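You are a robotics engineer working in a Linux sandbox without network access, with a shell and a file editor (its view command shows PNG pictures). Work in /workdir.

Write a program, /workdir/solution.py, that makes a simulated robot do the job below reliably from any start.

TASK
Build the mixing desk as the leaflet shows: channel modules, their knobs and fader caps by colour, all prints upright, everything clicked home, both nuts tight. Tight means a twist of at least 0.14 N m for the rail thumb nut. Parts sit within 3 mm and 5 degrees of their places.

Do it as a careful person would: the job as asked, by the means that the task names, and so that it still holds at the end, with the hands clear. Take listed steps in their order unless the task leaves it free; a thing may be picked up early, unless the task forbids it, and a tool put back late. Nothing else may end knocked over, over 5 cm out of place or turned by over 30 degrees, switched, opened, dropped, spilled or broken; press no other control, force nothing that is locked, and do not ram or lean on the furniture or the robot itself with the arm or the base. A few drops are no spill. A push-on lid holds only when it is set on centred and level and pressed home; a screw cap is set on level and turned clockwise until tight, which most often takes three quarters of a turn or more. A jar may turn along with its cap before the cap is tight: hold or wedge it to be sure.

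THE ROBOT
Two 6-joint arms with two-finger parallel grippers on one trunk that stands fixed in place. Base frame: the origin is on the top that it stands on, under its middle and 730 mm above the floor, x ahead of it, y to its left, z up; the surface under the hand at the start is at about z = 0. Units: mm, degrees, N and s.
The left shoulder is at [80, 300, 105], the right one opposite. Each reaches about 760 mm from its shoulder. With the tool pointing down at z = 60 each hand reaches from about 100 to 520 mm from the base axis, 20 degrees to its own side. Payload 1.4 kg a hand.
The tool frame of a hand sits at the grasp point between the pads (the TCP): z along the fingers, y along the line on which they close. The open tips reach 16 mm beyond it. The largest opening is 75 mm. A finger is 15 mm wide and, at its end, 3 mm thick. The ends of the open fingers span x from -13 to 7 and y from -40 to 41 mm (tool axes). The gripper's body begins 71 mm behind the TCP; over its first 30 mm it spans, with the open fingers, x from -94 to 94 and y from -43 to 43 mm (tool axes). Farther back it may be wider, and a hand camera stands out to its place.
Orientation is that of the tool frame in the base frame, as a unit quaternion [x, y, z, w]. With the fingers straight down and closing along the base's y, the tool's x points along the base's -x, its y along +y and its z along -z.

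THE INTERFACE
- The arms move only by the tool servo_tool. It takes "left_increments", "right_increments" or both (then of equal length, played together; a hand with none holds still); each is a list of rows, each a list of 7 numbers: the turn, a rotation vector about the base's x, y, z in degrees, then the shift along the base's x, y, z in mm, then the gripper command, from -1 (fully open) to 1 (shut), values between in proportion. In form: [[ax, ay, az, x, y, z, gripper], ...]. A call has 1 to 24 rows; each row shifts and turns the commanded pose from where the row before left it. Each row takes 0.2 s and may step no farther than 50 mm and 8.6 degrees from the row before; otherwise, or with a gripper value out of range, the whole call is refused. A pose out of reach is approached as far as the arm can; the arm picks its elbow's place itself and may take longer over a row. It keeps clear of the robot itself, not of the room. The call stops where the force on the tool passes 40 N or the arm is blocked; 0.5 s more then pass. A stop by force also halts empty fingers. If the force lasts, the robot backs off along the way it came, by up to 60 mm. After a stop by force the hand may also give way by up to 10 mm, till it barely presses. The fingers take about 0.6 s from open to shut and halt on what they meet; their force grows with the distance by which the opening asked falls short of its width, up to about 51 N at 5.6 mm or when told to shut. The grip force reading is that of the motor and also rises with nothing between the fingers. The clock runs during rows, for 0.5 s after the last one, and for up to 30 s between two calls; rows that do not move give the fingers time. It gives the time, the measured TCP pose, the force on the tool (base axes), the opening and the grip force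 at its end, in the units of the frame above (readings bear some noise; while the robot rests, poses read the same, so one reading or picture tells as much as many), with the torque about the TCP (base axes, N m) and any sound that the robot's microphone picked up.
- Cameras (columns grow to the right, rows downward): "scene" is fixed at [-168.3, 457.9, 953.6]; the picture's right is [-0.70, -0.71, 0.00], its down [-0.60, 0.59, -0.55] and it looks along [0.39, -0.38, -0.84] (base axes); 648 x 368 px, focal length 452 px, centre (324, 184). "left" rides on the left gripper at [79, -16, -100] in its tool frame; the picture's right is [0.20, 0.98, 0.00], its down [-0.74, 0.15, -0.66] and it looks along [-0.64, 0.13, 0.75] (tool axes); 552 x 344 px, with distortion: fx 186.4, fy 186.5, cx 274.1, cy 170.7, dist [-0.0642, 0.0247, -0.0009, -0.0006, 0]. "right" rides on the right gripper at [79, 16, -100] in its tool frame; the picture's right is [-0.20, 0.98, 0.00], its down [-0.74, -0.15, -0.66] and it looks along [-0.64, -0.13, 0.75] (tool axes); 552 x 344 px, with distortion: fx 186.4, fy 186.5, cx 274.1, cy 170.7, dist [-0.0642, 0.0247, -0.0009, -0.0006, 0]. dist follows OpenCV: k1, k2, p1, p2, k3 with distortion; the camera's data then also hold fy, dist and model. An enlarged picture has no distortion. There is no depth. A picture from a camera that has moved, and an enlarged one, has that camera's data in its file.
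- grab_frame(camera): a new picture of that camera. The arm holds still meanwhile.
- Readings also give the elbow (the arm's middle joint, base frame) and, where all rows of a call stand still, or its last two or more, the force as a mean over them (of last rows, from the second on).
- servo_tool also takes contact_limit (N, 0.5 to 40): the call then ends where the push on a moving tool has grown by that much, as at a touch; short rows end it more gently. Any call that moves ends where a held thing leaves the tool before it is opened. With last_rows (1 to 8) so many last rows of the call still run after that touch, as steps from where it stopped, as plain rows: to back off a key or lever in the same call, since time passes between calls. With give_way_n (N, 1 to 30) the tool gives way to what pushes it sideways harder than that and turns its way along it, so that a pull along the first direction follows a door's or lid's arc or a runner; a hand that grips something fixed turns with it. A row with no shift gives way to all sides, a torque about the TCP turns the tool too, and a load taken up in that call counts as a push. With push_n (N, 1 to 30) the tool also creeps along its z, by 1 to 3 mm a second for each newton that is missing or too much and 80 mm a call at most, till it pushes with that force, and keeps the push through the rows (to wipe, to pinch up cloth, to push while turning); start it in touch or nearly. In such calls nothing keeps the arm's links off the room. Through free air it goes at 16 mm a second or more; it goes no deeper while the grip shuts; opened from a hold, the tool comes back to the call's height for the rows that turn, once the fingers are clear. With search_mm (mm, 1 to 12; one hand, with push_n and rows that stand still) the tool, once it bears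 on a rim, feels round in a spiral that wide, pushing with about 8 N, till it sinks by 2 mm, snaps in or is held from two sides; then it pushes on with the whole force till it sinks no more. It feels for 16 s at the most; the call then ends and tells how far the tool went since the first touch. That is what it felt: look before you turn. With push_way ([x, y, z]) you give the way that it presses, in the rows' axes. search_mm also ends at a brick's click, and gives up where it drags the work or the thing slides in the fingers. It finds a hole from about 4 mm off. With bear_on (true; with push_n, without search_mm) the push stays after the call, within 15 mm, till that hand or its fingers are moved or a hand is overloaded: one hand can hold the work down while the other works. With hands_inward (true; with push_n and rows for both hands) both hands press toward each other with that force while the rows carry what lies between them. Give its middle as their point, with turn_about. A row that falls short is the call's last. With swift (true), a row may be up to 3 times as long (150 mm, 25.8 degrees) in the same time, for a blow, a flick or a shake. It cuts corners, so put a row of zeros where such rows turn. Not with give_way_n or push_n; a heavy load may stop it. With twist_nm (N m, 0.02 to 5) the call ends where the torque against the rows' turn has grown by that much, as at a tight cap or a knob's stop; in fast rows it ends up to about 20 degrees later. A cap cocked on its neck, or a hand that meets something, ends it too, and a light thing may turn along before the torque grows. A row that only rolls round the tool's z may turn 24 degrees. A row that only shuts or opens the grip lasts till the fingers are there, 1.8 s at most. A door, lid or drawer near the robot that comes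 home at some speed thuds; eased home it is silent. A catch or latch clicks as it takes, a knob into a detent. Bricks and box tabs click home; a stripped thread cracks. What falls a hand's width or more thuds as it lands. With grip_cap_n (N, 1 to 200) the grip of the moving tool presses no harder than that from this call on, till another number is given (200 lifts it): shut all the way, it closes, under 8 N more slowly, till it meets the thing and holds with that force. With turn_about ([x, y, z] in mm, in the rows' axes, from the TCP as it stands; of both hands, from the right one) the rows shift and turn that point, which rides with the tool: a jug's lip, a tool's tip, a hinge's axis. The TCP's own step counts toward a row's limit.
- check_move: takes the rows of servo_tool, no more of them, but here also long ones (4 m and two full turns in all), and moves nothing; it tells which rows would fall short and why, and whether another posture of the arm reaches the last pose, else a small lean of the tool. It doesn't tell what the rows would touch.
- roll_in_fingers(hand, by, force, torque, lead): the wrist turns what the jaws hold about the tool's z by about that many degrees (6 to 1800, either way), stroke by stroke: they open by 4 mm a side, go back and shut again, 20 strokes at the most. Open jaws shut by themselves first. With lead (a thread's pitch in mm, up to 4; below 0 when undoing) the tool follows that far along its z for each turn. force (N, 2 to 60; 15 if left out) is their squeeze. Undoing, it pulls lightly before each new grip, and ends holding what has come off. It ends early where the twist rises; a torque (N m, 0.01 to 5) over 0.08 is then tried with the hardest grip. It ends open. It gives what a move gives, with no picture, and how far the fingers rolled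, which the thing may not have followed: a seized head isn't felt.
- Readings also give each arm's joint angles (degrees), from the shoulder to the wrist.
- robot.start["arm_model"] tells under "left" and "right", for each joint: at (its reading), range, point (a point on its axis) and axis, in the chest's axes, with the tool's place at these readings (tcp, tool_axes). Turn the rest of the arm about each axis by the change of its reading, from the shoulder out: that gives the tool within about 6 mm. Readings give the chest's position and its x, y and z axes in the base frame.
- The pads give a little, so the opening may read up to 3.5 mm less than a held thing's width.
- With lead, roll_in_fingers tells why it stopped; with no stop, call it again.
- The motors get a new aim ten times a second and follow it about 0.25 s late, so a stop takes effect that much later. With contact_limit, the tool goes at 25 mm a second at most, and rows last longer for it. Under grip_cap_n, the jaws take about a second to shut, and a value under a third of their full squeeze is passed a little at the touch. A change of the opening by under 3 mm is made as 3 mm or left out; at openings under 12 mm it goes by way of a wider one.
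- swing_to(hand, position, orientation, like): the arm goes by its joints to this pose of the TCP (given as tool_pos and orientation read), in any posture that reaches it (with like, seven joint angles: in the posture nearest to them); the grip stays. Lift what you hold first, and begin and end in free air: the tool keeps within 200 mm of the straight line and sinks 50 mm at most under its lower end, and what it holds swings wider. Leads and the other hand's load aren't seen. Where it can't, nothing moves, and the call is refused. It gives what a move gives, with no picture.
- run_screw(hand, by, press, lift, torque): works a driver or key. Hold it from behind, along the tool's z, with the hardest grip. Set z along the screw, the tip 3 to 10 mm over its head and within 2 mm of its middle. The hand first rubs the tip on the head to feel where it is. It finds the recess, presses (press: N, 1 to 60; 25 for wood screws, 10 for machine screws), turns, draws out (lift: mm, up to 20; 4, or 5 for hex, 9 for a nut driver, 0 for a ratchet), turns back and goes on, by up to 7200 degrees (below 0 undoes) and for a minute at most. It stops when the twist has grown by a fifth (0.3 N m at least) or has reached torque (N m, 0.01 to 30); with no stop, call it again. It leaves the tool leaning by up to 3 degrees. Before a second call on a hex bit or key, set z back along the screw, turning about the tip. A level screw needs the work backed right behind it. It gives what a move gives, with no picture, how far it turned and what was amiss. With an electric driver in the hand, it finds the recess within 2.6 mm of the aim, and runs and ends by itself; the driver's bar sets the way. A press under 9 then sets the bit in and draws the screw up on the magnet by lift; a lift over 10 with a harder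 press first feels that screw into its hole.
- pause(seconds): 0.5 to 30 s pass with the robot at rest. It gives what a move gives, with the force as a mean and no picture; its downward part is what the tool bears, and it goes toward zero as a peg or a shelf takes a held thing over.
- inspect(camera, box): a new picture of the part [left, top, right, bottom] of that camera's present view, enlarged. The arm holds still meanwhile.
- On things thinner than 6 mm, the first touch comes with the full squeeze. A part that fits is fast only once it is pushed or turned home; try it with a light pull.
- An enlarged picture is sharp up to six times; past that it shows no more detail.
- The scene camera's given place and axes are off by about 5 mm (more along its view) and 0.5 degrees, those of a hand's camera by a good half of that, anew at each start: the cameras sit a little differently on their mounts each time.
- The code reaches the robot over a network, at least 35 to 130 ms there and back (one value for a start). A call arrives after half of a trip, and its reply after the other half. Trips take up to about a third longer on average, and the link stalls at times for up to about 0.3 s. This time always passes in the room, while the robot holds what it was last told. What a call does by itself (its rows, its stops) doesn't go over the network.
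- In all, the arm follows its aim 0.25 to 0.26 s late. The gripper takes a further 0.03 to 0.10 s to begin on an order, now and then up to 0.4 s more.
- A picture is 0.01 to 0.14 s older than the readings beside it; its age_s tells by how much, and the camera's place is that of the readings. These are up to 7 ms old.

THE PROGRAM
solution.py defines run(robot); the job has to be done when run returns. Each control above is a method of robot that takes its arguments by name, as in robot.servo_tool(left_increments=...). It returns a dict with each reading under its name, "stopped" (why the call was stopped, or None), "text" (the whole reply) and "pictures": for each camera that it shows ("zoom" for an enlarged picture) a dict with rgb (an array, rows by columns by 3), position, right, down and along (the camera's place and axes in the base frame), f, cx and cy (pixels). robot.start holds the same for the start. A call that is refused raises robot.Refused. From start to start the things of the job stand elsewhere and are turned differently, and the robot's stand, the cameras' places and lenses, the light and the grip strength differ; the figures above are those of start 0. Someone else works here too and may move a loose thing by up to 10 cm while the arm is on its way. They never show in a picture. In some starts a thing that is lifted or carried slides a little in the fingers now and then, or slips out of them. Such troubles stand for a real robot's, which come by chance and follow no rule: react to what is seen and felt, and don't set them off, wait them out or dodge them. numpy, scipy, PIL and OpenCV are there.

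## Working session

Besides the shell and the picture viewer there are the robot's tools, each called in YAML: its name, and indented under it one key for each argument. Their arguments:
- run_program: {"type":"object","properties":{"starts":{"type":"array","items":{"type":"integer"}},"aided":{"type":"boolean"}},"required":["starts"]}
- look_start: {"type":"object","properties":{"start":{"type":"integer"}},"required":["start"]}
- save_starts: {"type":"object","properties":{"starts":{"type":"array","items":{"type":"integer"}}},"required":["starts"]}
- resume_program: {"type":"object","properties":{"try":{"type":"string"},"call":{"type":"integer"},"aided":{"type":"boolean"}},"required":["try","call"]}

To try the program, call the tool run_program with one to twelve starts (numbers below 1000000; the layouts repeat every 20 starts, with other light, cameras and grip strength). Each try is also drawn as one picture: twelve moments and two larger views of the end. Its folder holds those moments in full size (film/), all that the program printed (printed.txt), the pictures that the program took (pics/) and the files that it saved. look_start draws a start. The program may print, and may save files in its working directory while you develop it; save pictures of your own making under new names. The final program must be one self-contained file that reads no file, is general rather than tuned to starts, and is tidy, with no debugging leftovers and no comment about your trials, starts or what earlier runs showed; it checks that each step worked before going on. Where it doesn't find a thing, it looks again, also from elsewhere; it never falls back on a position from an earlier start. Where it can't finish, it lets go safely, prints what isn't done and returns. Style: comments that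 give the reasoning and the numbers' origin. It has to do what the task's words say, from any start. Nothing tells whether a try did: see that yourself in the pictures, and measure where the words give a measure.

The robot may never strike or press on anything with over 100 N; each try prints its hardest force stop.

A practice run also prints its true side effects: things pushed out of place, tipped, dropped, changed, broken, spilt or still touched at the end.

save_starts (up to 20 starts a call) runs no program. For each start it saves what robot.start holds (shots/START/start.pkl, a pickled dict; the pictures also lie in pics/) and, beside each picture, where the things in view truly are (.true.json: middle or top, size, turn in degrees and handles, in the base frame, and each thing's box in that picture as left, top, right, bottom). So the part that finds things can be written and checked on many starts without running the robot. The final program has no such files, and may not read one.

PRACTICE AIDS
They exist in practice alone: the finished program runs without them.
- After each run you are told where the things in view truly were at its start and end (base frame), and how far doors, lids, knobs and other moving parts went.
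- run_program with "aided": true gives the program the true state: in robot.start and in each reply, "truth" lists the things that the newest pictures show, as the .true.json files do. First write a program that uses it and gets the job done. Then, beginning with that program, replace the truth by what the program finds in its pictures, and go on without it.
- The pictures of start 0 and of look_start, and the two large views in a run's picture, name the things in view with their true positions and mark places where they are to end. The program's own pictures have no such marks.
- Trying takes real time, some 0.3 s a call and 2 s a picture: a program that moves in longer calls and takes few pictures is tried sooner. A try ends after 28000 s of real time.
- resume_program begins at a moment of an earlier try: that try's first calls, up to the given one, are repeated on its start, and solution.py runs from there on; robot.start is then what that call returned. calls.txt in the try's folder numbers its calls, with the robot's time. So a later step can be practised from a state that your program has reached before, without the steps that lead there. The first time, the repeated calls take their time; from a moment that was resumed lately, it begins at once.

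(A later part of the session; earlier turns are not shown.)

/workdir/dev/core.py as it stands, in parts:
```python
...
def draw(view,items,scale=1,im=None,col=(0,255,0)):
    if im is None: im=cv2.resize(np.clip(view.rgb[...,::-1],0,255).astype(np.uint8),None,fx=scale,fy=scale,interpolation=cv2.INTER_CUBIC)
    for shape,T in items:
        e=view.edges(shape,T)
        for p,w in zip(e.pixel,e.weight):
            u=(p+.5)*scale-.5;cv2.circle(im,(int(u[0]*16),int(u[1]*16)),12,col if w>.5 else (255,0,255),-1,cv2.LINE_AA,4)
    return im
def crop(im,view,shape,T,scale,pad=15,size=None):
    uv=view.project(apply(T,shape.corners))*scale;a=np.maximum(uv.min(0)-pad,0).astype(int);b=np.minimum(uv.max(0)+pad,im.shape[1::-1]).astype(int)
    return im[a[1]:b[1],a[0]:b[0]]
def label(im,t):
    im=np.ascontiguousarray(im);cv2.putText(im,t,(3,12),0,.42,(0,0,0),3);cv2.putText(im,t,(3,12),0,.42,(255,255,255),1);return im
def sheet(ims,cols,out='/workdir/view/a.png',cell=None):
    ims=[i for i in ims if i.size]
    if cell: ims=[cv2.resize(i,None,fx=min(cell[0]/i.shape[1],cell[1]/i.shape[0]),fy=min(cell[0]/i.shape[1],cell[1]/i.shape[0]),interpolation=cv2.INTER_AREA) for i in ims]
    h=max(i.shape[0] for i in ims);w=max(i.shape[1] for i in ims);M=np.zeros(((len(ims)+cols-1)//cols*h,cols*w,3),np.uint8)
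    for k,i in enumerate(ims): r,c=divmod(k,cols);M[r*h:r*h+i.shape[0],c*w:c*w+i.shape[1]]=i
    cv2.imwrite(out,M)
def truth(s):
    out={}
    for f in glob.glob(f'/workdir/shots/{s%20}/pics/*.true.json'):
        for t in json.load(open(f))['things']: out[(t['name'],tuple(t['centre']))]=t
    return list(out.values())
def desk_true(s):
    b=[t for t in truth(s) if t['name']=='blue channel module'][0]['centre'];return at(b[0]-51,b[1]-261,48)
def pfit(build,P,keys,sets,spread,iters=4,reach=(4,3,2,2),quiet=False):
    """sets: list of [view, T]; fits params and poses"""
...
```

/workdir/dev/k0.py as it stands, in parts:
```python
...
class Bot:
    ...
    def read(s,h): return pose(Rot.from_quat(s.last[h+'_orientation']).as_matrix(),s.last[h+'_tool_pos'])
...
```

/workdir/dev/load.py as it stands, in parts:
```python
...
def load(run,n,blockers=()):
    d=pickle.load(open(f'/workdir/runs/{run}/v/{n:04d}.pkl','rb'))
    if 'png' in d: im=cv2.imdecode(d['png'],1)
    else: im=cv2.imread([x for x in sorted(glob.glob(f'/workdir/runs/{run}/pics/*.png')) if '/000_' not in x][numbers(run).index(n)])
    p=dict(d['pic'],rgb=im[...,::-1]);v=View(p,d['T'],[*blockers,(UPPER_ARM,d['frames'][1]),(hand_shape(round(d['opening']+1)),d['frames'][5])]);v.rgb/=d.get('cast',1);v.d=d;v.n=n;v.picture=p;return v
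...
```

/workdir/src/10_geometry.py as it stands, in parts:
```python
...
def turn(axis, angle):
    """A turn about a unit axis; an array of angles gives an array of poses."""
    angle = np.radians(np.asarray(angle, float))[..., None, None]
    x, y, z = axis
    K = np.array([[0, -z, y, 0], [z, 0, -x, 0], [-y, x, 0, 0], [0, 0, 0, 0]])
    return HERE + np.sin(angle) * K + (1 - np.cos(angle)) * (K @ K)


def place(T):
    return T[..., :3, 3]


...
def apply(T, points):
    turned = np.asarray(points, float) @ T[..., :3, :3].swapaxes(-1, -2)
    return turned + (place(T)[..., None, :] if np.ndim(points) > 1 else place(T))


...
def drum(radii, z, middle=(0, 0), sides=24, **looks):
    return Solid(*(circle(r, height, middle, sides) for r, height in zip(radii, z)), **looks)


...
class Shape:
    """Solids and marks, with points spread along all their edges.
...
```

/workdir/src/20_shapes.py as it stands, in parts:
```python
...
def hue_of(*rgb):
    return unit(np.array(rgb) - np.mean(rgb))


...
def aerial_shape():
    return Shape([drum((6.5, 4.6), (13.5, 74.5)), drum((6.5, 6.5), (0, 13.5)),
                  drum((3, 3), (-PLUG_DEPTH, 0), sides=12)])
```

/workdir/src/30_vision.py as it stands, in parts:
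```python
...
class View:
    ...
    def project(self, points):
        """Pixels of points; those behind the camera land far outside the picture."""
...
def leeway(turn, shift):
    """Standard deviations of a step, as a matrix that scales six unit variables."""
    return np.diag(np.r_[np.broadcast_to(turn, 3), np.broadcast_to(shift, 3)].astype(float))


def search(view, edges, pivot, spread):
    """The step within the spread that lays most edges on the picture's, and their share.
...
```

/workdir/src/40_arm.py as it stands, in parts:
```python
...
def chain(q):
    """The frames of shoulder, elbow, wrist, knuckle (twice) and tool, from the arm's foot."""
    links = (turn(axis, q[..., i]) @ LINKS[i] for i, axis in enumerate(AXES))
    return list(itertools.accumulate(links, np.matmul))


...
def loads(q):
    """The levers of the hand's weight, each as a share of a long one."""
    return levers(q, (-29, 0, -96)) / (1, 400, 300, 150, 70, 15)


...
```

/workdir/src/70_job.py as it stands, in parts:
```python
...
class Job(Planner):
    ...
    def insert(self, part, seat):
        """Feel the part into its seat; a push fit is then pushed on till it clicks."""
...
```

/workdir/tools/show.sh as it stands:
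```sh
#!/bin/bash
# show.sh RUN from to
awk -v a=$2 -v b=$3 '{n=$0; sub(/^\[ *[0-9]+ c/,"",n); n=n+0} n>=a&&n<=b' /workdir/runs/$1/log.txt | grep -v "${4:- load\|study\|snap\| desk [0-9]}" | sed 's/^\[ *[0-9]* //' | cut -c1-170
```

View /workdir/view/a.png

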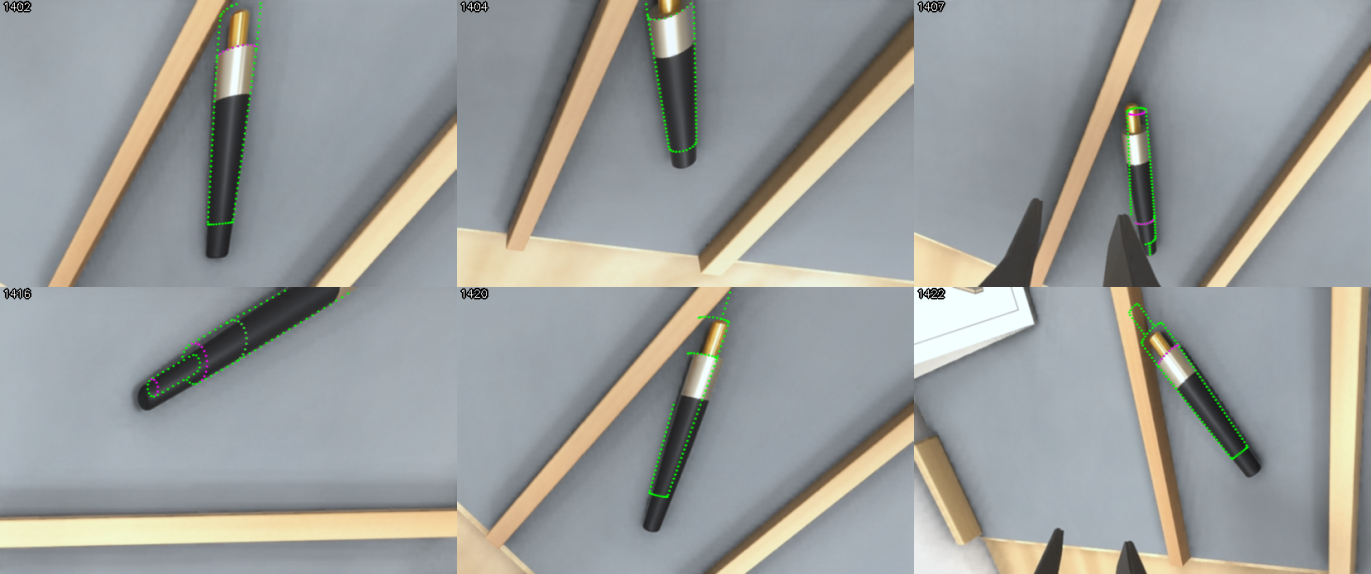

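```bash
cd /workdir; cat > dev/tr.py <<'E'
"""tr.py RUN a b : commanded and read moves"""
import sys;sys.path.insert(0,'/workdir/dev')
from load import *
def trail(run):
    f=open(f'/workdir/runs/{run}/trail.pkl','rb');L=[]
    with contextlib.suppress(EOFError):
        while 1: L.append(pickle.load(f))
    return L
if __name__=='__main__':
    prev={}
    for _,n,name,a0,a1,q,F,Tq,op in trail(sys.argv[1]):
        if int(sys.argv[2])<=n<=int(sys.argv[3]) and name in prev:
            P=lambda q:place(chain(q)[5])
            print(n,'cmd',(P(a1)-P(a0)).round(1),'read',(P(q)-P(prev[name])).round(1),'lag',(P(q)-P(a1)).round(1),'dq cmd',(a1-a0).round(1),'q-aim',(q-a1).round(2))
        prev[name]=q
E
python dev/tr.py 028_start97 1124 1178; for s in 83 86 88 97 81 84 89 91 93 94 98; do echo $s $(grep "SEAT aerial" runs/028_start$s/log.txt | cut -c14-80) $(awk '/SEAT aerial/{f=1} f&&/ touch /{n++} END{print n}' runs/028_start$s/log.txt); done
```

```text
1124 cmd [ 51.3 434.9  30.8] read [ 52.4 435.6  32.5] lag [ 1.1  0.4 -0.1] dq cmd [ 38.7  67.2 -87.5  13.6 -11.  -14.3] q-aim [ 0.01  0.04  0.09 -0.34  0.28  0.05]
1126 cmd [ 0.7 -2.7 -9.4] read [ -0.8  -3.8 -12.8] lag [-0.9 -0.9 -3.4] dq cmd [-0.3 -0.9  3.6 -2.5 -0.3 -0.1] q-aim [ 0.08 -0.03  0.6  -0.14  0.25  0.15]
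1128 cmd [0.2 0.8 3.1] read [1.1 2.  6.6] lag [-0.   0.3  0.1] dq cmd [ 0.1 -0.3  0.2 -0.4  0.1 -0.3] q-aim [-0.02  0.51 -1.08  0.86 -0.09  0.14]
1130 cmd [-0.7 -1.  -3.5] read [-2.1 -1.5 -6.7] lag [-1.4 -0.2 -3.2] dq cmd [ 0.1 -0.5  1.7 -1.1  0.4  0. ] q-aim [-0.   -0.17  0.89 -0.49 -0.36  0.09]
1132 cmd [0.2 0.9 3. ] read [1.3 0.6 5.6] lag [-0.3 -0.5 -0.5] dq cmd [ 0.2  0.6 -1.8  1.3  0.5 -0. ] q-aim [-0.   -0.21  0.48 -0.24  0.03  0.16]
1134 cmd [-2.1  1.3 -2.5] read [-2.3  1.  -4.3] lag [-0.5 -0.8 -2.3] dq cmd [ 0.2  0.1  0.2 -0.1 -0.2  0. ] q-aim [-0.   -0.18  0.74 -0.36  0.01  0.13]
1136 cmd [ 0.8  0.1 -3. ] read [ 0.3  0.6 -1.5] lag [-1.  -0.3 -0.9] dq cmd [-0.1 -0.2  1.1 -1.1  0.   0. ] q-aim [ 0.06  0.18 -0.33  0.52  0.    0.13]
1137 cmd [ 0.   0.1 -3.1] read [-0.1 -0.2 -1.9] lag [-1.1 -0.6  0.3] dq cmd [ 0.  -0.1  0.9 -0.8  0.   0. ] q-aim [ 0.05 -0.02 -0.19  0.49 -0.    0.12]
1138 cmd [-0.   0.1 -2. ] read [-0.   0.2 -0.3] lag [-1.1 -0.4  2.1] dq cmd [ 0.  -0.1  0.6 -0.5  0.   0. ] q-aim [ 0.06 -0.05 -0.48  0.71  0.    0.13]
1139 cmd [-0.   0.1 -2.1] read [ 0.8  0.  -0.3] lag [-0.3 -0.5  3.9] dq cmd [ 0.  -0.1  0.6 -0.5  0.   0. ] q-aim [-0.02  0.01 -0.95  1.01 -0.05  0.07]
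1140 cmd [-0.   0.  -1.6] read [-0.1  0.1 -0.3] lag [-0.4 -0.4  5.2] dq cmd [ 0.  -0.   0.4 -0.4  0.   0. ] q-aim [-0.01 -0.34 -0.48  0.58 -0.04  0.08]
1141 cmd [-17.2 -23.9 -23.5] read [-1.2 -2.2 -2.9] lag [15.6 21.2 25.8] dq cmd [-0.   0.5  0.3  7.7 -0.5 -0.1] q-aim [-0.09 -0.88 -0.45 -6.7   0.13 -0.03]
1143 cmd [15.6 21.2 25.8] read [1.1 1.7 3.7] lag [1.1 1.7 3.7] dq cmd [-0.1 -0.9 -0.5 -6.7  0.1 -0. ] q-aim [ 0.07 -0.22 -0.01 -0.57  0.28  0.18]
1144 cmd [1.1 1.7 3.7] read [0.  0.2 0.5] lag [0.  0.2 0.5] dq cmd [ 0.1 -0.2 -0.  -0.6  0.3  0.2] q-aim [ 0.01 -0.18  0.31 -0.33  0.01  0.01]
1145 cmd [ 0.  -0.1  2.2] read [ 0.2 -0.1  0.7] lag [ 0.2  0.2 -1. ] dq cmd [-0.   0.1 -0.6  0.6 -0.  -0. ] q-aim [ 0.01 -0.07  0.41 -0.43  0.08  0.08]
1146 cmd [-0.  -0.1  1.5] read [-1.1 -0.5  0.8] lag [-0.9 -0.3 -1.7] dq cmd [-0.   0.  -0.4  0.4 -0.  -0. ] q-aim [ 0.07 -0.19  0.67 -0.38  0.05  0.05]
1148 cmd [ 1.2 -0.2  2.4] read [ 1.5 -0.3  4.3] lag [-0.6 -0.4  0.2] dq cmd [-0.1  1.1 -2.7  2.2  0.1 -0. ] q-aim [ 0.01 -0.17  0.24 -0.02 -0.08  0.03]
1150 cmd [ 0.8 -0.6 -1.9] read [ 0.4 -0.6 -1.8] lag [-1.  -0.3  0.3] dq cmd [-0.1 -0.1  0.5 -0.4  0.1  0. ] q-aim [-0.   -0.17  0.18  0.08 -0.25 -0.05]
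1152 cmd [ 0.8 -0.3 -0.1] read [ 0.7 -0.  -1. ] lag [-1.1 -0.  -0.6] dq cmd [-0.  -0.   0.2 -0.2  0.2  0.1] q-aim [ 0.01  0.1  -0.19  0.36 -0.26  0.01]
1154 cmd [ 0.2 -0.  -3.8] read [-0.1  0.2 -3.1] lag [-1.4  0.2  0.1] dq cmd [ 0.  -0.3  1.6 -1.4  0.1 -0. ] q-aim [ 0.07 -0.05 -0.01  0.2  -0.2   0.  ]
1155 cmd [ 0.   0.1 -2.3] read [ 0.3 -0.2 -0.4] lag [-1.1 -0.1  2. ] dq cmd [ 0.  -0.1  0.6 -0.6  0.   0. ] q-aim [ 0.02 -0.4   0.33 -0.1  -0.23 -0.03]
1156 cmd [ 0.   0.1 -2.1] read [-0.3  0.3 -0.7] lag [-1.4  0.2  3.4] dq cmd [ 0.  -0.   0.6 -0.5  0.   0. ] q-aim [ 0.07 -0.47  0.2   0.01 -0.2   0.  ]
1157 cmd [-0.   0.  -1.6] read [ 0.3 -0.1 -0.2] lag [-1.1  0.   4.8] dq cmd [ 0.  -0.   0.4 -0.4  0.   0. ] q-aim [ 0.03 -0.54  0.06  0.12 -0.23 -0.02]
1158 cmd [-18.3 -23.7 -24.5] read [-2.3 -1.3 -3.2] lag [14.9 22.5 26. ] dq cmd [ 0.   0.3  0.9  7.3 -0.7 -0.2] q-aim [ 0.04 -1.12  0.11 -7.38  0.17  0.18]
1160 cmd [14.9 22.5 26. ] read [1.8 1.5 3.9] lag [1.8 1.5 3.9] dq cmd [ 0.  -1.1  0.1 -7.4  0.2  0.2] q-aim [-0.05 -0.26  0.06 -0.71  0.06  0.06]
1161 cmd [1.8 1.5 3.9] read [-0.   0.1  0.7] lag [-0.   0.1  0.7] dq cmd [-0.1 -0.3  0.1 -0.7  0.1  0.1] q-aim [ 0.04 -0.07  0.02 -0.05  0.13  0.03]
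1163 cmd [1.  0.2 2. ] read [1.2 0.5 1. ] lag [ 0.2  0.4 -0.3] dq cmd [ 0.2  2.8 -6.2  5.2  1.   0.2] q-aim [-0.04 -0.24  0.63 -0.65 -0.19 -0.1 ]
1165 cmd [-1.2  0.4  1.9] read [-1.6  0.2  1. ] lag [-0.2  0.2 -1.2] dq cmd [ 0.2 -0.  -0.4  0.4  0.5  0.1] q-aim [-0.17 -0.02  0.27 -0.21 -0.76 -0.18]
1167 cmd [-0.5  0.9  0.9] read [-0.4  0.1 -0.1] lag [-0.1 -0.6 -2.3] dq cmd [ 0.2 -0.3  0.5 -0.5  0.6  0.1] q-aim [-0.13 -0.09  0.57 -0.3  -0.39 -0.02]
1169 cmd [-0.   0.8  1.4] read [0.7 1.2 3.2] lag [ 0.6 -0.2 -0.4] dq cmd [-0.  -0.1 -0.  -0.1 -0.4 -0.1] q-aim [-0.08  0.25 -0.44  0.33 -0.03  0.12]
1171 cmd [-0.5 -0.8 -1.9] read [-1.3 -1.8 -4.4] lag [-0.2 -1.2 -2.9] dq cmd [-0.1 -0.4  1.1 -0.6 -0.4 -0.2] q-aim [-0.04  0.01  0.45 -0.08  0.03 -0.03]
1173 cmd [1.3 0.6 2.7] read [1.5 1.3 5.2] lag [ 0.  -0.4 -0.4] dq cmd [-0.1  0.2 -0.8  0.4 -0.2  0.1] q-aim [-0.02  0.23 -0.44  0.46 -0.01 -0.07]
1175 cmd [ 0.3 -1.2 -2.8] read [ 0.2 -1.8 -4.8] lag [-0.  -1.  -2.4] dq cmd [-0.1 -0.2  0.9 -0.5 -0.   0. ] q-aim [-0.04  0.39 -0.44  0.63  0.   -0.13]
1177 cmd [ 1.2 -0.2  2.6] read [1.6 0.7 3.9] lag [ 0.4 -0.1 -1.1] dq cmd [-0.1 -0.2 -0.  -0.2 -0.1  0.1] q-aim [-0.04  0.36 -0.53  0.42 -0.07 -0.14]
1178 cmd [-0.2 -0.7 -5.5] read [-0.7 -1.  -5.2] lag [-0.1 -0.4 -0.8] dq cmd [-0.  -0.2  1.4 -1.   0.1  0. ] q-aim [-0.04 -0.3   0.76 -0.56 -0.13 -0.16]
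83 SEAT aerial lean 31 q [45. 42. 58. 50. 18. 23.] SEAT aerial lean 50 q [ -12. 34. 91. 42. 49. -107.] 12
86 SEAT aerial lean 31 q [44. 43. 56. 54. 16. 26.] SEAT aerial lean 50 q [-12. 44. 73. 63. 51. -86.] 11
88 SEAT aerial lean 30 q [43. 42. 58. 52. 12. 24.] SEAT aerial lean 60 q [55. 36. 75. 37. 53. 52.] 4
97 SEAT aerial lean 42 q [56. 46. 53. 36. 7. 11.] 10
81
84 SEAT aerial lean 40 q [47. 52. 44. 46. 2. 2.] 1
89 SEAT aerial lean 41 q [ 3. 12. 104. 38. 37. 57.] 1
91 SEAT aerial lean 40 q [51. 42. 63. 40. 4. 4.] 1
93 SEAT aerial lean 40 q [47. 51. 45. 46. 2. 2.] 1
94 SEAT aerial lean 9 q [ 29. 26. 83. 65. 8. -106.] 3
98 SEAT aerial lean 29 q [42. 44. 55. 56. 10. 22.] 6
```

```bash
cd /workdir; cat > tools/tries.py <<'E'
"""tries.py RUNPREFIX part : where each try ended"""
import sys,re,glob
for f in sorted(glob.glob(f'/workdir/runs/{sys.argv[1]}*/log.txt')):
    L=open(f).read().splitlines();on=False;out=[];last=None
    for i,l in enumerate(L):
        if 'SEAT '+sys.argv[2] in l: on=True;out.append('| L'+l.split('lean')[1].split()[0])
        elif 'snapshot' in l or 'PUT' in l: on=False
        if not on: continue
        m=re.search(r'  at \[(.*?)\] tilt \[(.*?)\]',l)
        if m:
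            last=','.join(m[1].split())
            if ' press ' in L[i-1] or ' press ' in L[i-2] or ' press ' in L[i-3]: out.append(last)
        if 'press True' in l or 'touch True' in l: out.append('CLICK('+last+')')
    print(f.split('/')[-2],*out)
E
python tools/tries.py 028 aerial; python tools/tries.py 027 aerial; python tools/tries.py 026 aerial
```

```text
028_start81
028_start83 | L31 -1.4,0.5,9.5 -1.4,0.6,10.6 -1.5,0.7,11. -0.9,-0.5,12.1 -0.8,0.4,12.6 -0.,-0.2,12. -0.8,1.6,13.6 0.1,1.,13.6 | L50 CLICK(-0.7,-1.8,-3.)
028_start84 | L40 -2.1,-1.5,0.8 CLICK(-2.1,-1.5,0.8)
028_start86 | L31 -1.9,-0.4,11.5 -1.2,-0.4,12.2 -0.9,-0.4,12.5 0.2,-0.9,13.1 0.3,0.3,13.3 -0.9,0.1,13.6 0.6,1.1,13.3 0.,-0.4,14. | L50 -0.6,-0.9,1. CLICK(-0.6,-0.9,1.)
028_start88 | L30 1.4,0.2,6.4 0.2,-0.5,6.1 | L60 3.,-0.2,6.6 CLICK(3.,-0.2,6.6)
028_start89 | L41 0.8,-0.8,6.4 CLICK(0.8,-0.8,6.4)
028_start91 | L40 1.,0.4,7. CLICK(1.,0.4,7.)
028_start93 | L40 CLICK(1.3,-2.1,6.8)
028_start94 | L9 -0.5,-1.2,10.8 -0.5,1.,5.9 CLICK(-0.5,1.,5.9)
028_start95
028_start97 | L42 -0.5,1.1,13.6 -1.1,0.5,15.3 0.1,-0.5,15. -0.6,0.6,15. -1.5,-1.,15.7 1.4,0.2,14.9 -1.,-0.,15.
028_start98 | L29 0.6,-0.7,13.7 -0.1,1.2,13.6 0.,-2.1,14.2 -0.3,0.2,13.9 -0.6,-0.4,14.4 1.5,0.9,6.3 CLICK(1.5,0.9,6.3)
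027_start60 | L39 0.7,0.5,6.5 CLICK(0.7,0.5,6.5)
027_start62 | L30 0.1,0.3,3. CLICK(0.1,0.3,3.)
027_start63
027_start64 | L49 1.4,-6.,2.4
027_start65 | L40 4.7,1.5,3.4 CLICK(4.7,1.5,3.4)
027_start67 | L42 -0.5,-0.2,6.5 CLICK(-0.5,-0.2,6.5)
027_start69
027_start70
027_start72 | L40 | L50 CLICK(-2.2,-4.5,-6.2)
027_start75 | L30 | L50 -1.3,5.4,10.2 CLICK(-1.3,5.4,10.2)
027_start76 | L31 -1.5,-0.,11.7 -0.8,-0.1,11.7 | L60 1.9,-1.,6.5 CLICK(1.9,-1.,6.5)
027_start79 | L21 1.1,-0.6,2.4 -1.8,-0.5,-5.8 CLICK(-1.8,-0.5,-5.8)
026_start62 | L31 -0.8,1.3,3.6 CLICK(-0.8,1.3,3.6)
026_start63
026_start64
026_start65 | L39 -0.4,-0.6,12.1 CLICK(-0.4,-0.6,12.1)
026_start67
026_start68 | L27 -1.5,-1.4,11. CLICK(-1.5,-1.4,11.)
026_start69 | L44 -0.5,-0.7,12.5 -0.6,2.1,6.2 1.5,-0.7,12.1 -0.5,1.,6.6 -0.6,-0.3,12.5 -0.7,0.,13.1 1.3,0.,14.3 1.4,-0.3,14.2 0.6,0.2,14.3 1.,-0.3,14.3 0.1,0.2,14.4 0.4,-0.3,14.3 0.3,0.6,14.4 0.6,-0.,14.2 -0.7,0.7,14.5 -0.2,-0.1,14.4 | L50 0.2,-2.5,-4. 3.,-19.7,-5.2
026_start70
026_start72 | L54 -0.3,-3.1,14. CLICK(-0.3,-3.1,14.)
026_start75
026_start76 | L32 -1.9,-0.4,9.1 15.7,4.,0.1 4.8,0.5,10.8 14.9,3.4,0.5 6.1,0.4,12.9 8.,-2.,3.7 7.2,-0.,8. 2.9,1.3,12.5 9.1,4.8,13.8 -0.9,-0.1,14.3 -1.7,0.6,14.6 | L60 2.4,-0.5,14.1 16.7,-7.1,7.
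026_start79 | L19 0.7,0.4,6.4 CLICK(0.7,0.4,6.4)
```

```bash
cd /workdir; for s in 83 86; do echo == $s; awk '/SEAT aerial/{f=1} f' runs/028_start$s/log.txt | grep -B1 -A1 " press \|SEAT\|SLID" | grep "  at \|SEAT\|SLID" | cut -c8-120 | head -12; done; grep -A6 "choose aerial" runs/028_start83/log.txt | head -14 | cut -c8-170
```

```text
== 83
c1151] SEAT aerial lean 31 q [45. 42. 58. 50. 18. 23.]
c1169]   at [-1.4  0.5  9.5] tilt [0.4 0.2]  F [ 1.  0. 15.] 
c1396] SEAT aerial lean 50 q [ -12.   34.   91.   42.   49. -107.]
c1416]   SLID aerial [ 0.2 -5.5  0.1 -1.5  0.5  5.5] up [ 0.8 -0.  -0.6]
== 86
c1226] SEAT aerial lean 31 q [44. 43. 56. 54. 16. 26.]
c1493] SEAT aerial lean 50 q [-12.  44.  73.  63.  51. -86.]
c1143] choose aerial right cost 2.8 lean 29 w 12.2 hold [-3.  -5.2 35.4] 30
c1145] study aerial 1145 True [  26.2 -315.6   20.8] tilt 0.3 ev [317.  11.]
c1151]   load 1151 f288 0.82 213 [-0.7  1.1  0.4 -1.7 -0.4 -2.1] | 0.78 219  11.2
c1151]   SLID aerial [-0.7  1.1  0.4 -1.7 -0.4 -2.1] up [-0.5 -0.  -0.9]
c1151] SEAT aerial lean 31 q [45. 42. 58. 50. 18. 23.]
c1153]   load 1153 f283 0.80 215 [-0.1 -0.2  0.1  0.1  0.1 -0.1] | 0.77 223  11.2
c1153]   desk 1153 0.75 487 [ 1.3  2.   0.8 -1.8 -3.8  3.5]

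c1306] choose aerial right cost 16.4 lean 8 w 12.2 hold [ 3.8 14.  25. ] 90
c1308] study aerial 1308 True [-277.5  138.9  -43.6] tilt 92.3 ev [315.  57.]
c1313]   load 1313 f337 0.71 195 [ 0.1  0.6 -0.2 -0.   0.6 -1.4] | 0.68 192  10.9
c1313] PUT aerial lean 1 at [-252.    51.9  -41. ] tilt 90.0
c1317]   touch False -2.2:0 -4.4:5 side [-0.6 -0.6] F [0. 1.]
c1323] snapshot 1323 aerial
```

```bash
cd /workdir; tools/show.sh 028_start83 1143 1200 XXXX | cut -c1-125 | grep -v " load" | head -44; cat > /tmp/c.py <<'E'
import sys;sys.path.insert(0,'/workdir/dev')
from load import *
ims=[]
for run,ns in (('028_start83',(1145,1151,1169)),('028_start97',(1123,1135,1142))):
    f=open(f'runs/{run}/loads.pkl','rb');L={}
    with contextlib.suppress(EOFError):
        while 1: l=pickle.load(f);L[l[1]]=l
    S=aerial_shape()
    for n in ns:
        v=load(run,n)
        if n in L:
            T=L[n][5]@L[n][3];g=fit([(S,T)],v,leeway(1,1));im=crop(draw(v,[(S,g.T)],2),v,S,g.T,2,60)
        else: im=draw(v,[])
        ims.append(label(im,str(n)))
sheet(ims,3,cell=(460,440))
E
python /tmp/c.py
```

```text
c1143] snapshot 1143 aerial
c1143] choose aerial right cost 2.8 lean 29 w 12.2 hold [-3.  -5.2 35.4] 30
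c1145] study aerial 1145 True [  26.2 -315.6   20.8] tilt 0.3 ev [317.  11.]
c1151]   SLID aerial [-0.7  1.1  0.4 -1.7 -0.4 -2.1] up [-0.5 -0.  -0.9]
c1151] SEAT aerial lean 31 q [45. 42. 58. 50. 18. 23.]
c1153]   desk 1153 0.75 487 [ 1.3  2.   0.8 -1.8 -3.8  3.5]
c1153]   at [ 1.9  3.  24. ] tilt [-1.1 -2. ]  F [0. 0. 1.] 
c1155]   desk 1155 0.76 434 [-0.   0.1  0.   0.1  0.2  0.4]
c1155]   at [ 0.6 -0.2 16. ] tilt [-0.5 -0.5]  F [1. 1. 0.] 
c1157]   desk 1157 0.76 455 [ 0.   0.1 -0.   0.2 -0.  -0. ]
c1157]   at [ 1.1  0.4 19.9] tilt [ 0.1 -0. ]  F [1. 1. 0.] 
c1159]   desk 1159 0.77 434 [ 0.   0.1  0.  -0.1  0.2  0.1]
c1159]   at [-0.6 -1.  16.2] tilt [-0.2  0.2]  F [ 2.  1. -0.] 
c1161]   desk 1161 0.77 437 [ 0.   0.1  0.  -0.1  0.5 -0.1]
c1161]   at [-0.3 -0.6 18. ] tilt [-0.1 -0.1]  F [ 0. -1.  0.] 
c1166]   touch False -3.4:-1 -5.0:4 -5.6:6 -5.9:7 side [ 0.8 -0.5] F [-1.  1.]
c1168]   press False -2.0:9 -3.0:15 side [-3.1 -0.1] F [1. 0.]
c1169]   desk 1169 0.73 397 [-0.5  0.4 -0.1 -1.4 -0.7 -5. ]
c1169]   at [-1.4  0.5  9.5] tilt [0.4 0.2]  F [ 1.  0. 15.] 
c1173]   press False -1.5:18 -4.1:22 -7.6:25 -11.3:30 side [-3.3 -1.3] F [2. 0.]
c1177]   draw_out False 12.0:12 14.3:8 17.1:-1 21.9:-1 side [6.5 1.9] F [-1. -1.]
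c1178]   desk 1178 0.73 481 [ 0.2 -0.2  0.   1.   1.1  4.6]
c1178]   at [ 0.3 -0.2 16.4] tilt [ 0.3 -0.2]  F [-1. -1. -1.] 
c1183]   touch False -3.4:0 -4.0:3 -4.3:6 -4.7:8 side [0.2 0.2] F [-1. -0.]
c1184]   press False -1.7:13 side [-1.1  0. ] F [1. 0.]
c1185]   desk 1185 0.75 417 [-0.3  0.3 -0.1 -0.1 -0.1 -4.1]
c1185]   at [-1.4  0.6 10.6] tilt [ 0.4 -0.2]  F [ 1.  0. 13.] 
c1188]   draw_out False 2.5:2 3.0:-1 7.2:-1 side [2.8 0.2] F [ 1. -0.]
c1189]   desk 1189 0.74 465 [ 0.2 -0.2  0.   0.1 -0.1  4.2]
c1189]   at [ 0.9  0.4 14.4] tilt [-0.1 -0.4]  F [ 1. -0. -1.] 
c1191]   desk 1191 0.78 428 [ 0.1  0.   0.   0.1 -0.1  0.4]
c1191]   at [ 0.1 -0.4 15.2] tilt [-0.3 -0.2]  F [ 1. -0.  0.] 
c1193]   desk 1193 0.76 451 [ 0.1  0.1 -0.1  0.4 -0.9 -0. ]
c1193]   at [ 0.2  1.6 20.3] tilt [ 0.  -0.1]  F [-1. -2. -1.] 
c1195]   desk 1195 0.78 427 [0.  0.  0.  0.2 0.2 0.3]
c1195]   at [-0.3 -0.7 15.5] tilt [-0.2  0. ]  F [1. 2. 0.] 
c1197]   desk 1197 0.76 441 [-0.   0.1 -0.   0.3 -0.3 -0.3]
c1197]   at [ 0.4  0.1 19.4] tilt [-0.1 -0.2]  F [-0. -0.  0.] 
```

View /workdir/view/a.png

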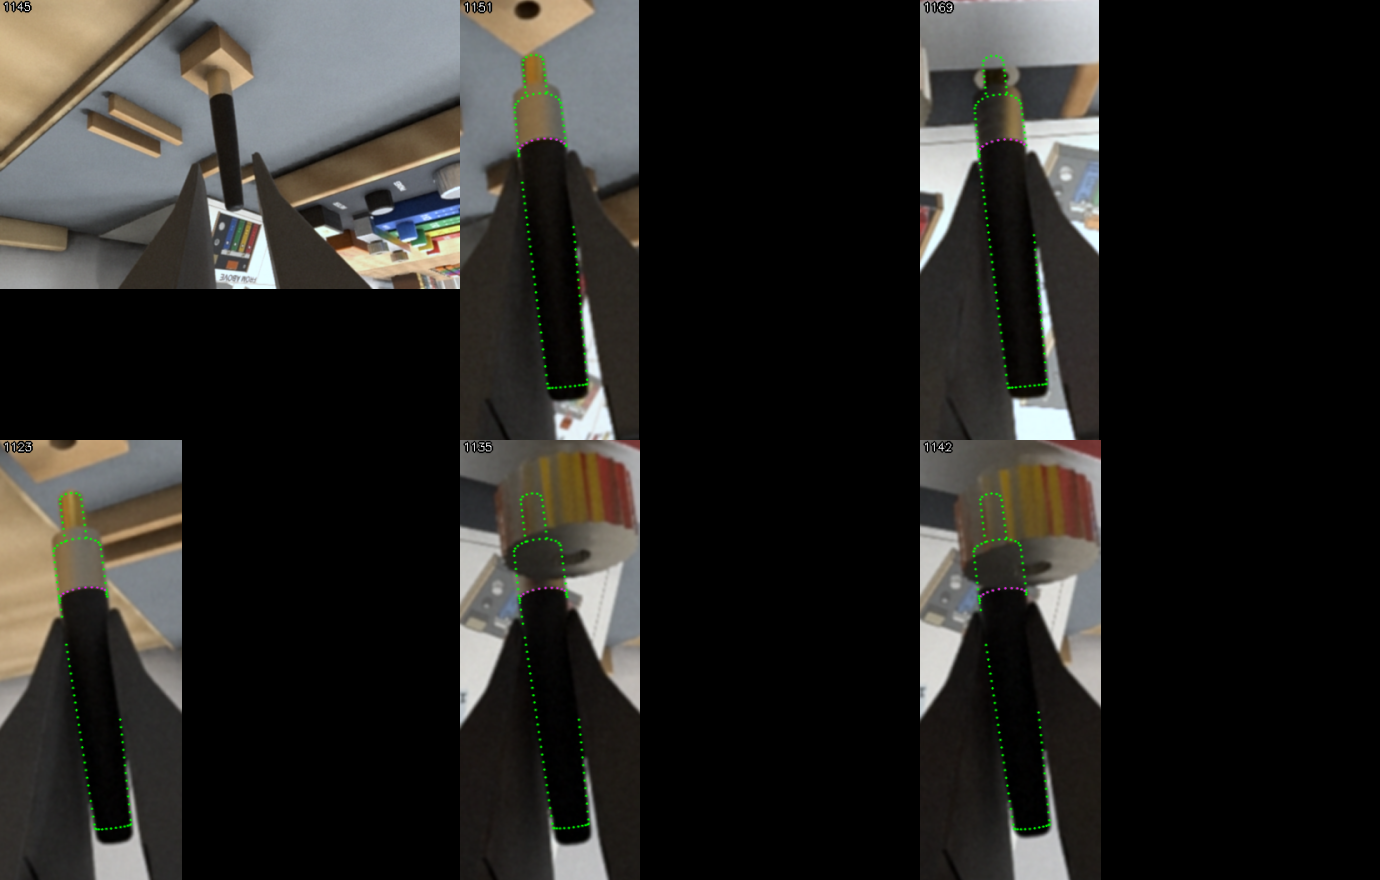

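```bash
cd /workdir; cat > /tmp/c.py <<'E'
import sys;sys.path.insert(0,'/workdir/dev')
from load import *
ims=[];S=aerial_shape()
for run,ns in (('028_start83',(1151,1161,1169,1178,1185)),('028_start98',None),('028_start89',None)):
    f=open(f'runs/{run}/loads.pkl','rb');L={}
    with contextlib.suppress(EOFError):
        while 1:
            l=pickle.load(f)
            if l[2]=='aerial': L[l[1]]=l
    k=sorted(L)
    for n in ns or ([k[0],k[5],k[6],k[-1]] if len(k)>8 else [k[0],k[-2],k[-1]]):
        v=load(run,n);T=L[n][5]@L[n][3];u=v.project(apply(T,(0,0,-5))).astype(int)
        im=np.clip((v.rgb[...,::-1]/255)**.6*255,0,255).astype(np.uint8)[max(u[1]-35,0):u[1]+35,max(u[0]-35,0):u[0]+35]
        ims.append(label(cv2.resize(im,None,fx=4.8,fy=4.8,interpolation=cv2.INTER_CUBIC),run[-2:]+' '+str(n)))
sheet(ims,4)
E
python /tmp/c.py
```

```text
(no output)
```

View /workdir/view/a.png

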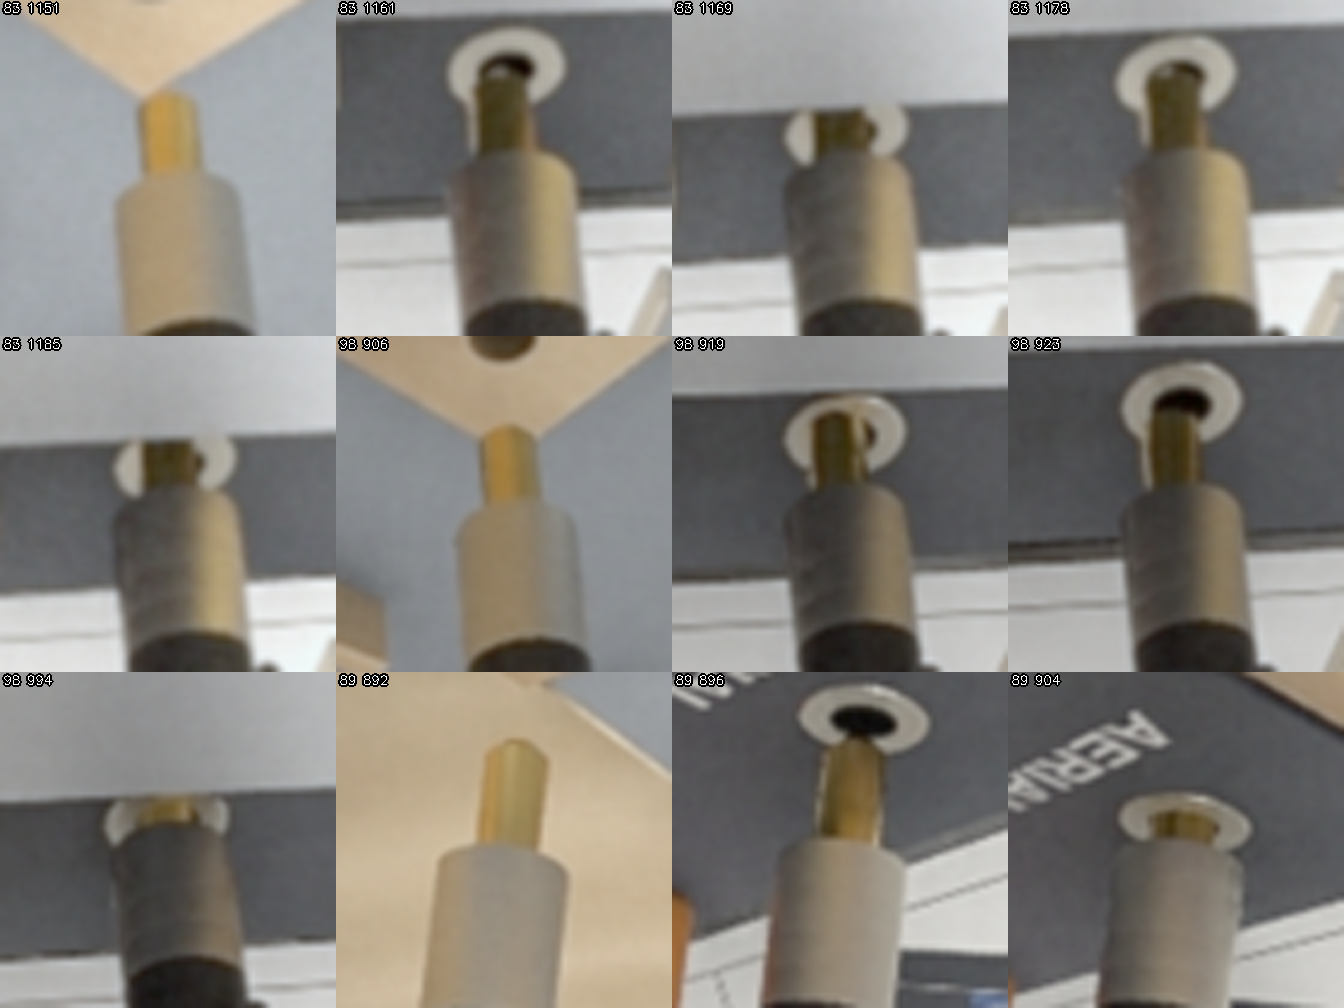

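```bash
cd /workdir; python - <<'E'
import sys;sys.path.insert(0,'/workdir/dev')
from core import *
for s in range(20):
    for t in truth(s):
        if 'aerial' in t['name']: print(s,{k:v for k,v in t.items() if k not in('box','name')},apply(inv(desk_true(s)),t['centre']));break
E
cat > /tmp/c.py <<'E'
import sys,re;sys.path.insert(0,'/workdir/dev')
from load import *
S=aerial_shape();ims=[]
for run,n in (('028_start97',1370),('028_start97',1374),('028_start83',1308)):
    v=load(run,n);ims.append(cv2.resize(np.clip((v.rgb[...,::-1]/255)**.7*255,0,255).astype(np.uint8),None,fx=1.25,fy=1.25,interpolation=cv2.INTER_CUBIC))
v=load('028_start97',1402);ims.append(cv2.resize(np.clip((v.rgb[...,::-1]/255)**.7*255,0,255).astype(np.uint8),None,fx=1.25,fy=1.25,interpolation=cv2.INTER_CUBIC))
sheet(ims,2)
E
python /tmp/c.py
```

```text
2 {'centre': [403.0, -395.0, 59.0], 'size': [13.0, 13.0, 91.0], 'yaw': -90.0, 'tilt': 0, 'foot_top_z': [13.0, 104.0]} [  25. -319.   11.]
11 {'centre': [353.0, -295.0, 59.0], 'size': [13.0, 13.0, 91.0], 'yaw': -90.0, 'tilt': 0, 'foot_top_z': [13.0, 104.0]} [  25. -319.   11.]
16 {'centre': [403.0, -395.0, 59.0], 'size': [13.0, 13.0, 91.0], 'yaw': -90.0, 'tilt': 0, 'foot_top_z': [13.0, 104.0]} [  25. -319.   11.]
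```

View /workdir/view/a.png

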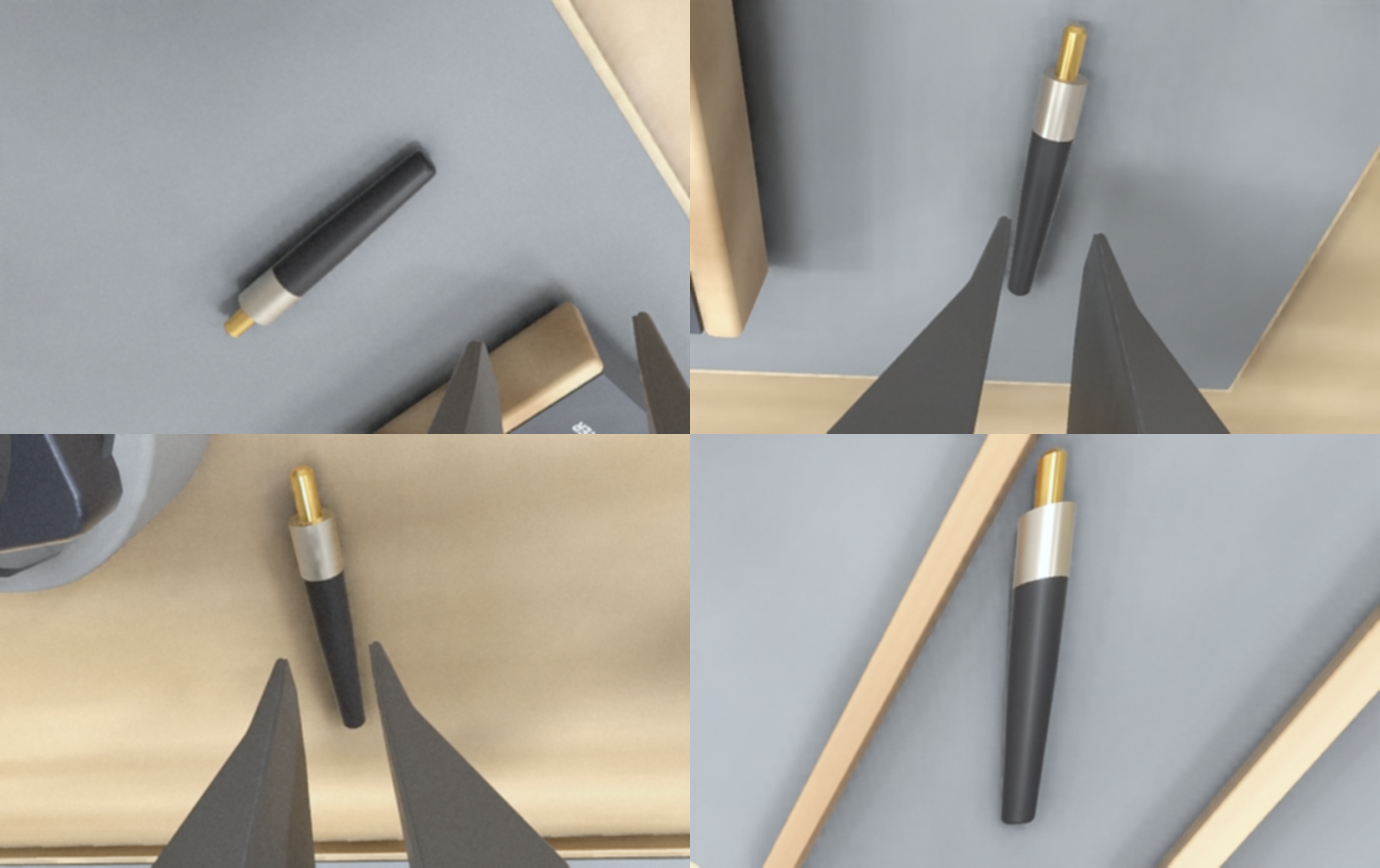

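```bash
cd /workdir; cat > /tmp/c.py <<'E'
import sys,re;sys.path.insert(0,'/workdir/dev')
from load import *
GOLD=hue_of(215,170,60)
def build(P):
    top=91-P['p']
    return Shape([drum((P['r1'],P['r2']),(P['c'],top)),drum((P['rc'],P['rc']),(0,P['c'])),drum((P['rp'],P['rp']),(-P['p']+P['ch'],0),sides=12),drum((P['rp']-P['cr'],P['rp']),(-P['p'],-P['p']+P['ch']),sides=12)])
P0=dict(p=13,c=15.5,r1=6.3,r2=4.5,rc=6.5,rp=3,ch=1.5,cr=1.0)
S=build(P0);sets=[]
def loads(run):
    f=open(f'runs/{run}/loads.pkl','rb');L={}
    with contextlib.suppress(EOFError):
        while 1:
            l=pickle.load(f)
            if l[2]=='aerial': L[l[1]]=l
    return L
for run in sorted(glob.glob('runs/02[78]_*')):
    run=run[5:];L=loads(run);txt=open(f'runs/{run}/log.txt').read()
    firsts=[n for n in L if n-1 not in L and n-2 not in L and n-3 not in L and re.search(rf'c{n}\] (SEAT|PUT) aerial',txt)]
    for n in firsts:
        v=load(run,n);T=L[n][5]@L[n][3]@at(0,0,-2);f=fit([(S,T)],v,leeway(1.5,2))
        if f.score>.7: sets.append([v,f.T])
    for n,c in re.findall(r'study aerial (\d+) True \[(.*?)\] tilt 9\d',txt):
        v=load(run,int(n));c=np.array(c.split(),float)
        f=max((fit([(S,at(c)@turn(Z,y)@turn(X,91)@at(0,0,-46))],v,leeway(4,3)) for y in range(0,360,12)),key=merit)
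        if f.score>.7: sets.append([v,f.T])
print(len(sets))
P=pfit(build,P0,['p','c','r1','r2','rc','rp','ch','cr'],sets,leeway(1.5,2),iters=5)
S=build(P);sheet([crop(draw(v,[(S,T)],2),v,S,T,2,25) for v,T in sets[:14]],7,cell=(195,420))
pickle.dump(P,open('/tmp/P.pkl','wb'))
E
python /tmp/c.py
```

```text
62
p=12.91(0.04) c=16.34(0.03) r1=6.41(0.01) r2=4.32(0.01) rc=6.44(0.01) rp=3.15(0.01) ch=1.08(0.04) cr=1.39(0.07)
scores [0.92 0.86 0.8  0.89 0.85 0.88 0.8  0.88 0.9  0.84 0.8  0.88 0.84 0.86 0.87 0.92 0.85 0.9  0.93 0.91 0.92 0.87 0.89 0.9  0.85 0.89 0.83 0.86 0.86 0.87 0.89 0.88 0.88 0.9  0.88 0.91 0.88 0.89 0.91
 0.8  0.89 0.86 0.86 0.82 0.81 0.88 0.83 0.91 0.88 0.89 0.89 0.91 0.91 0.88 0.85 0.9  0.91 0.84 0.87 0.89 0.88 0.91]
```

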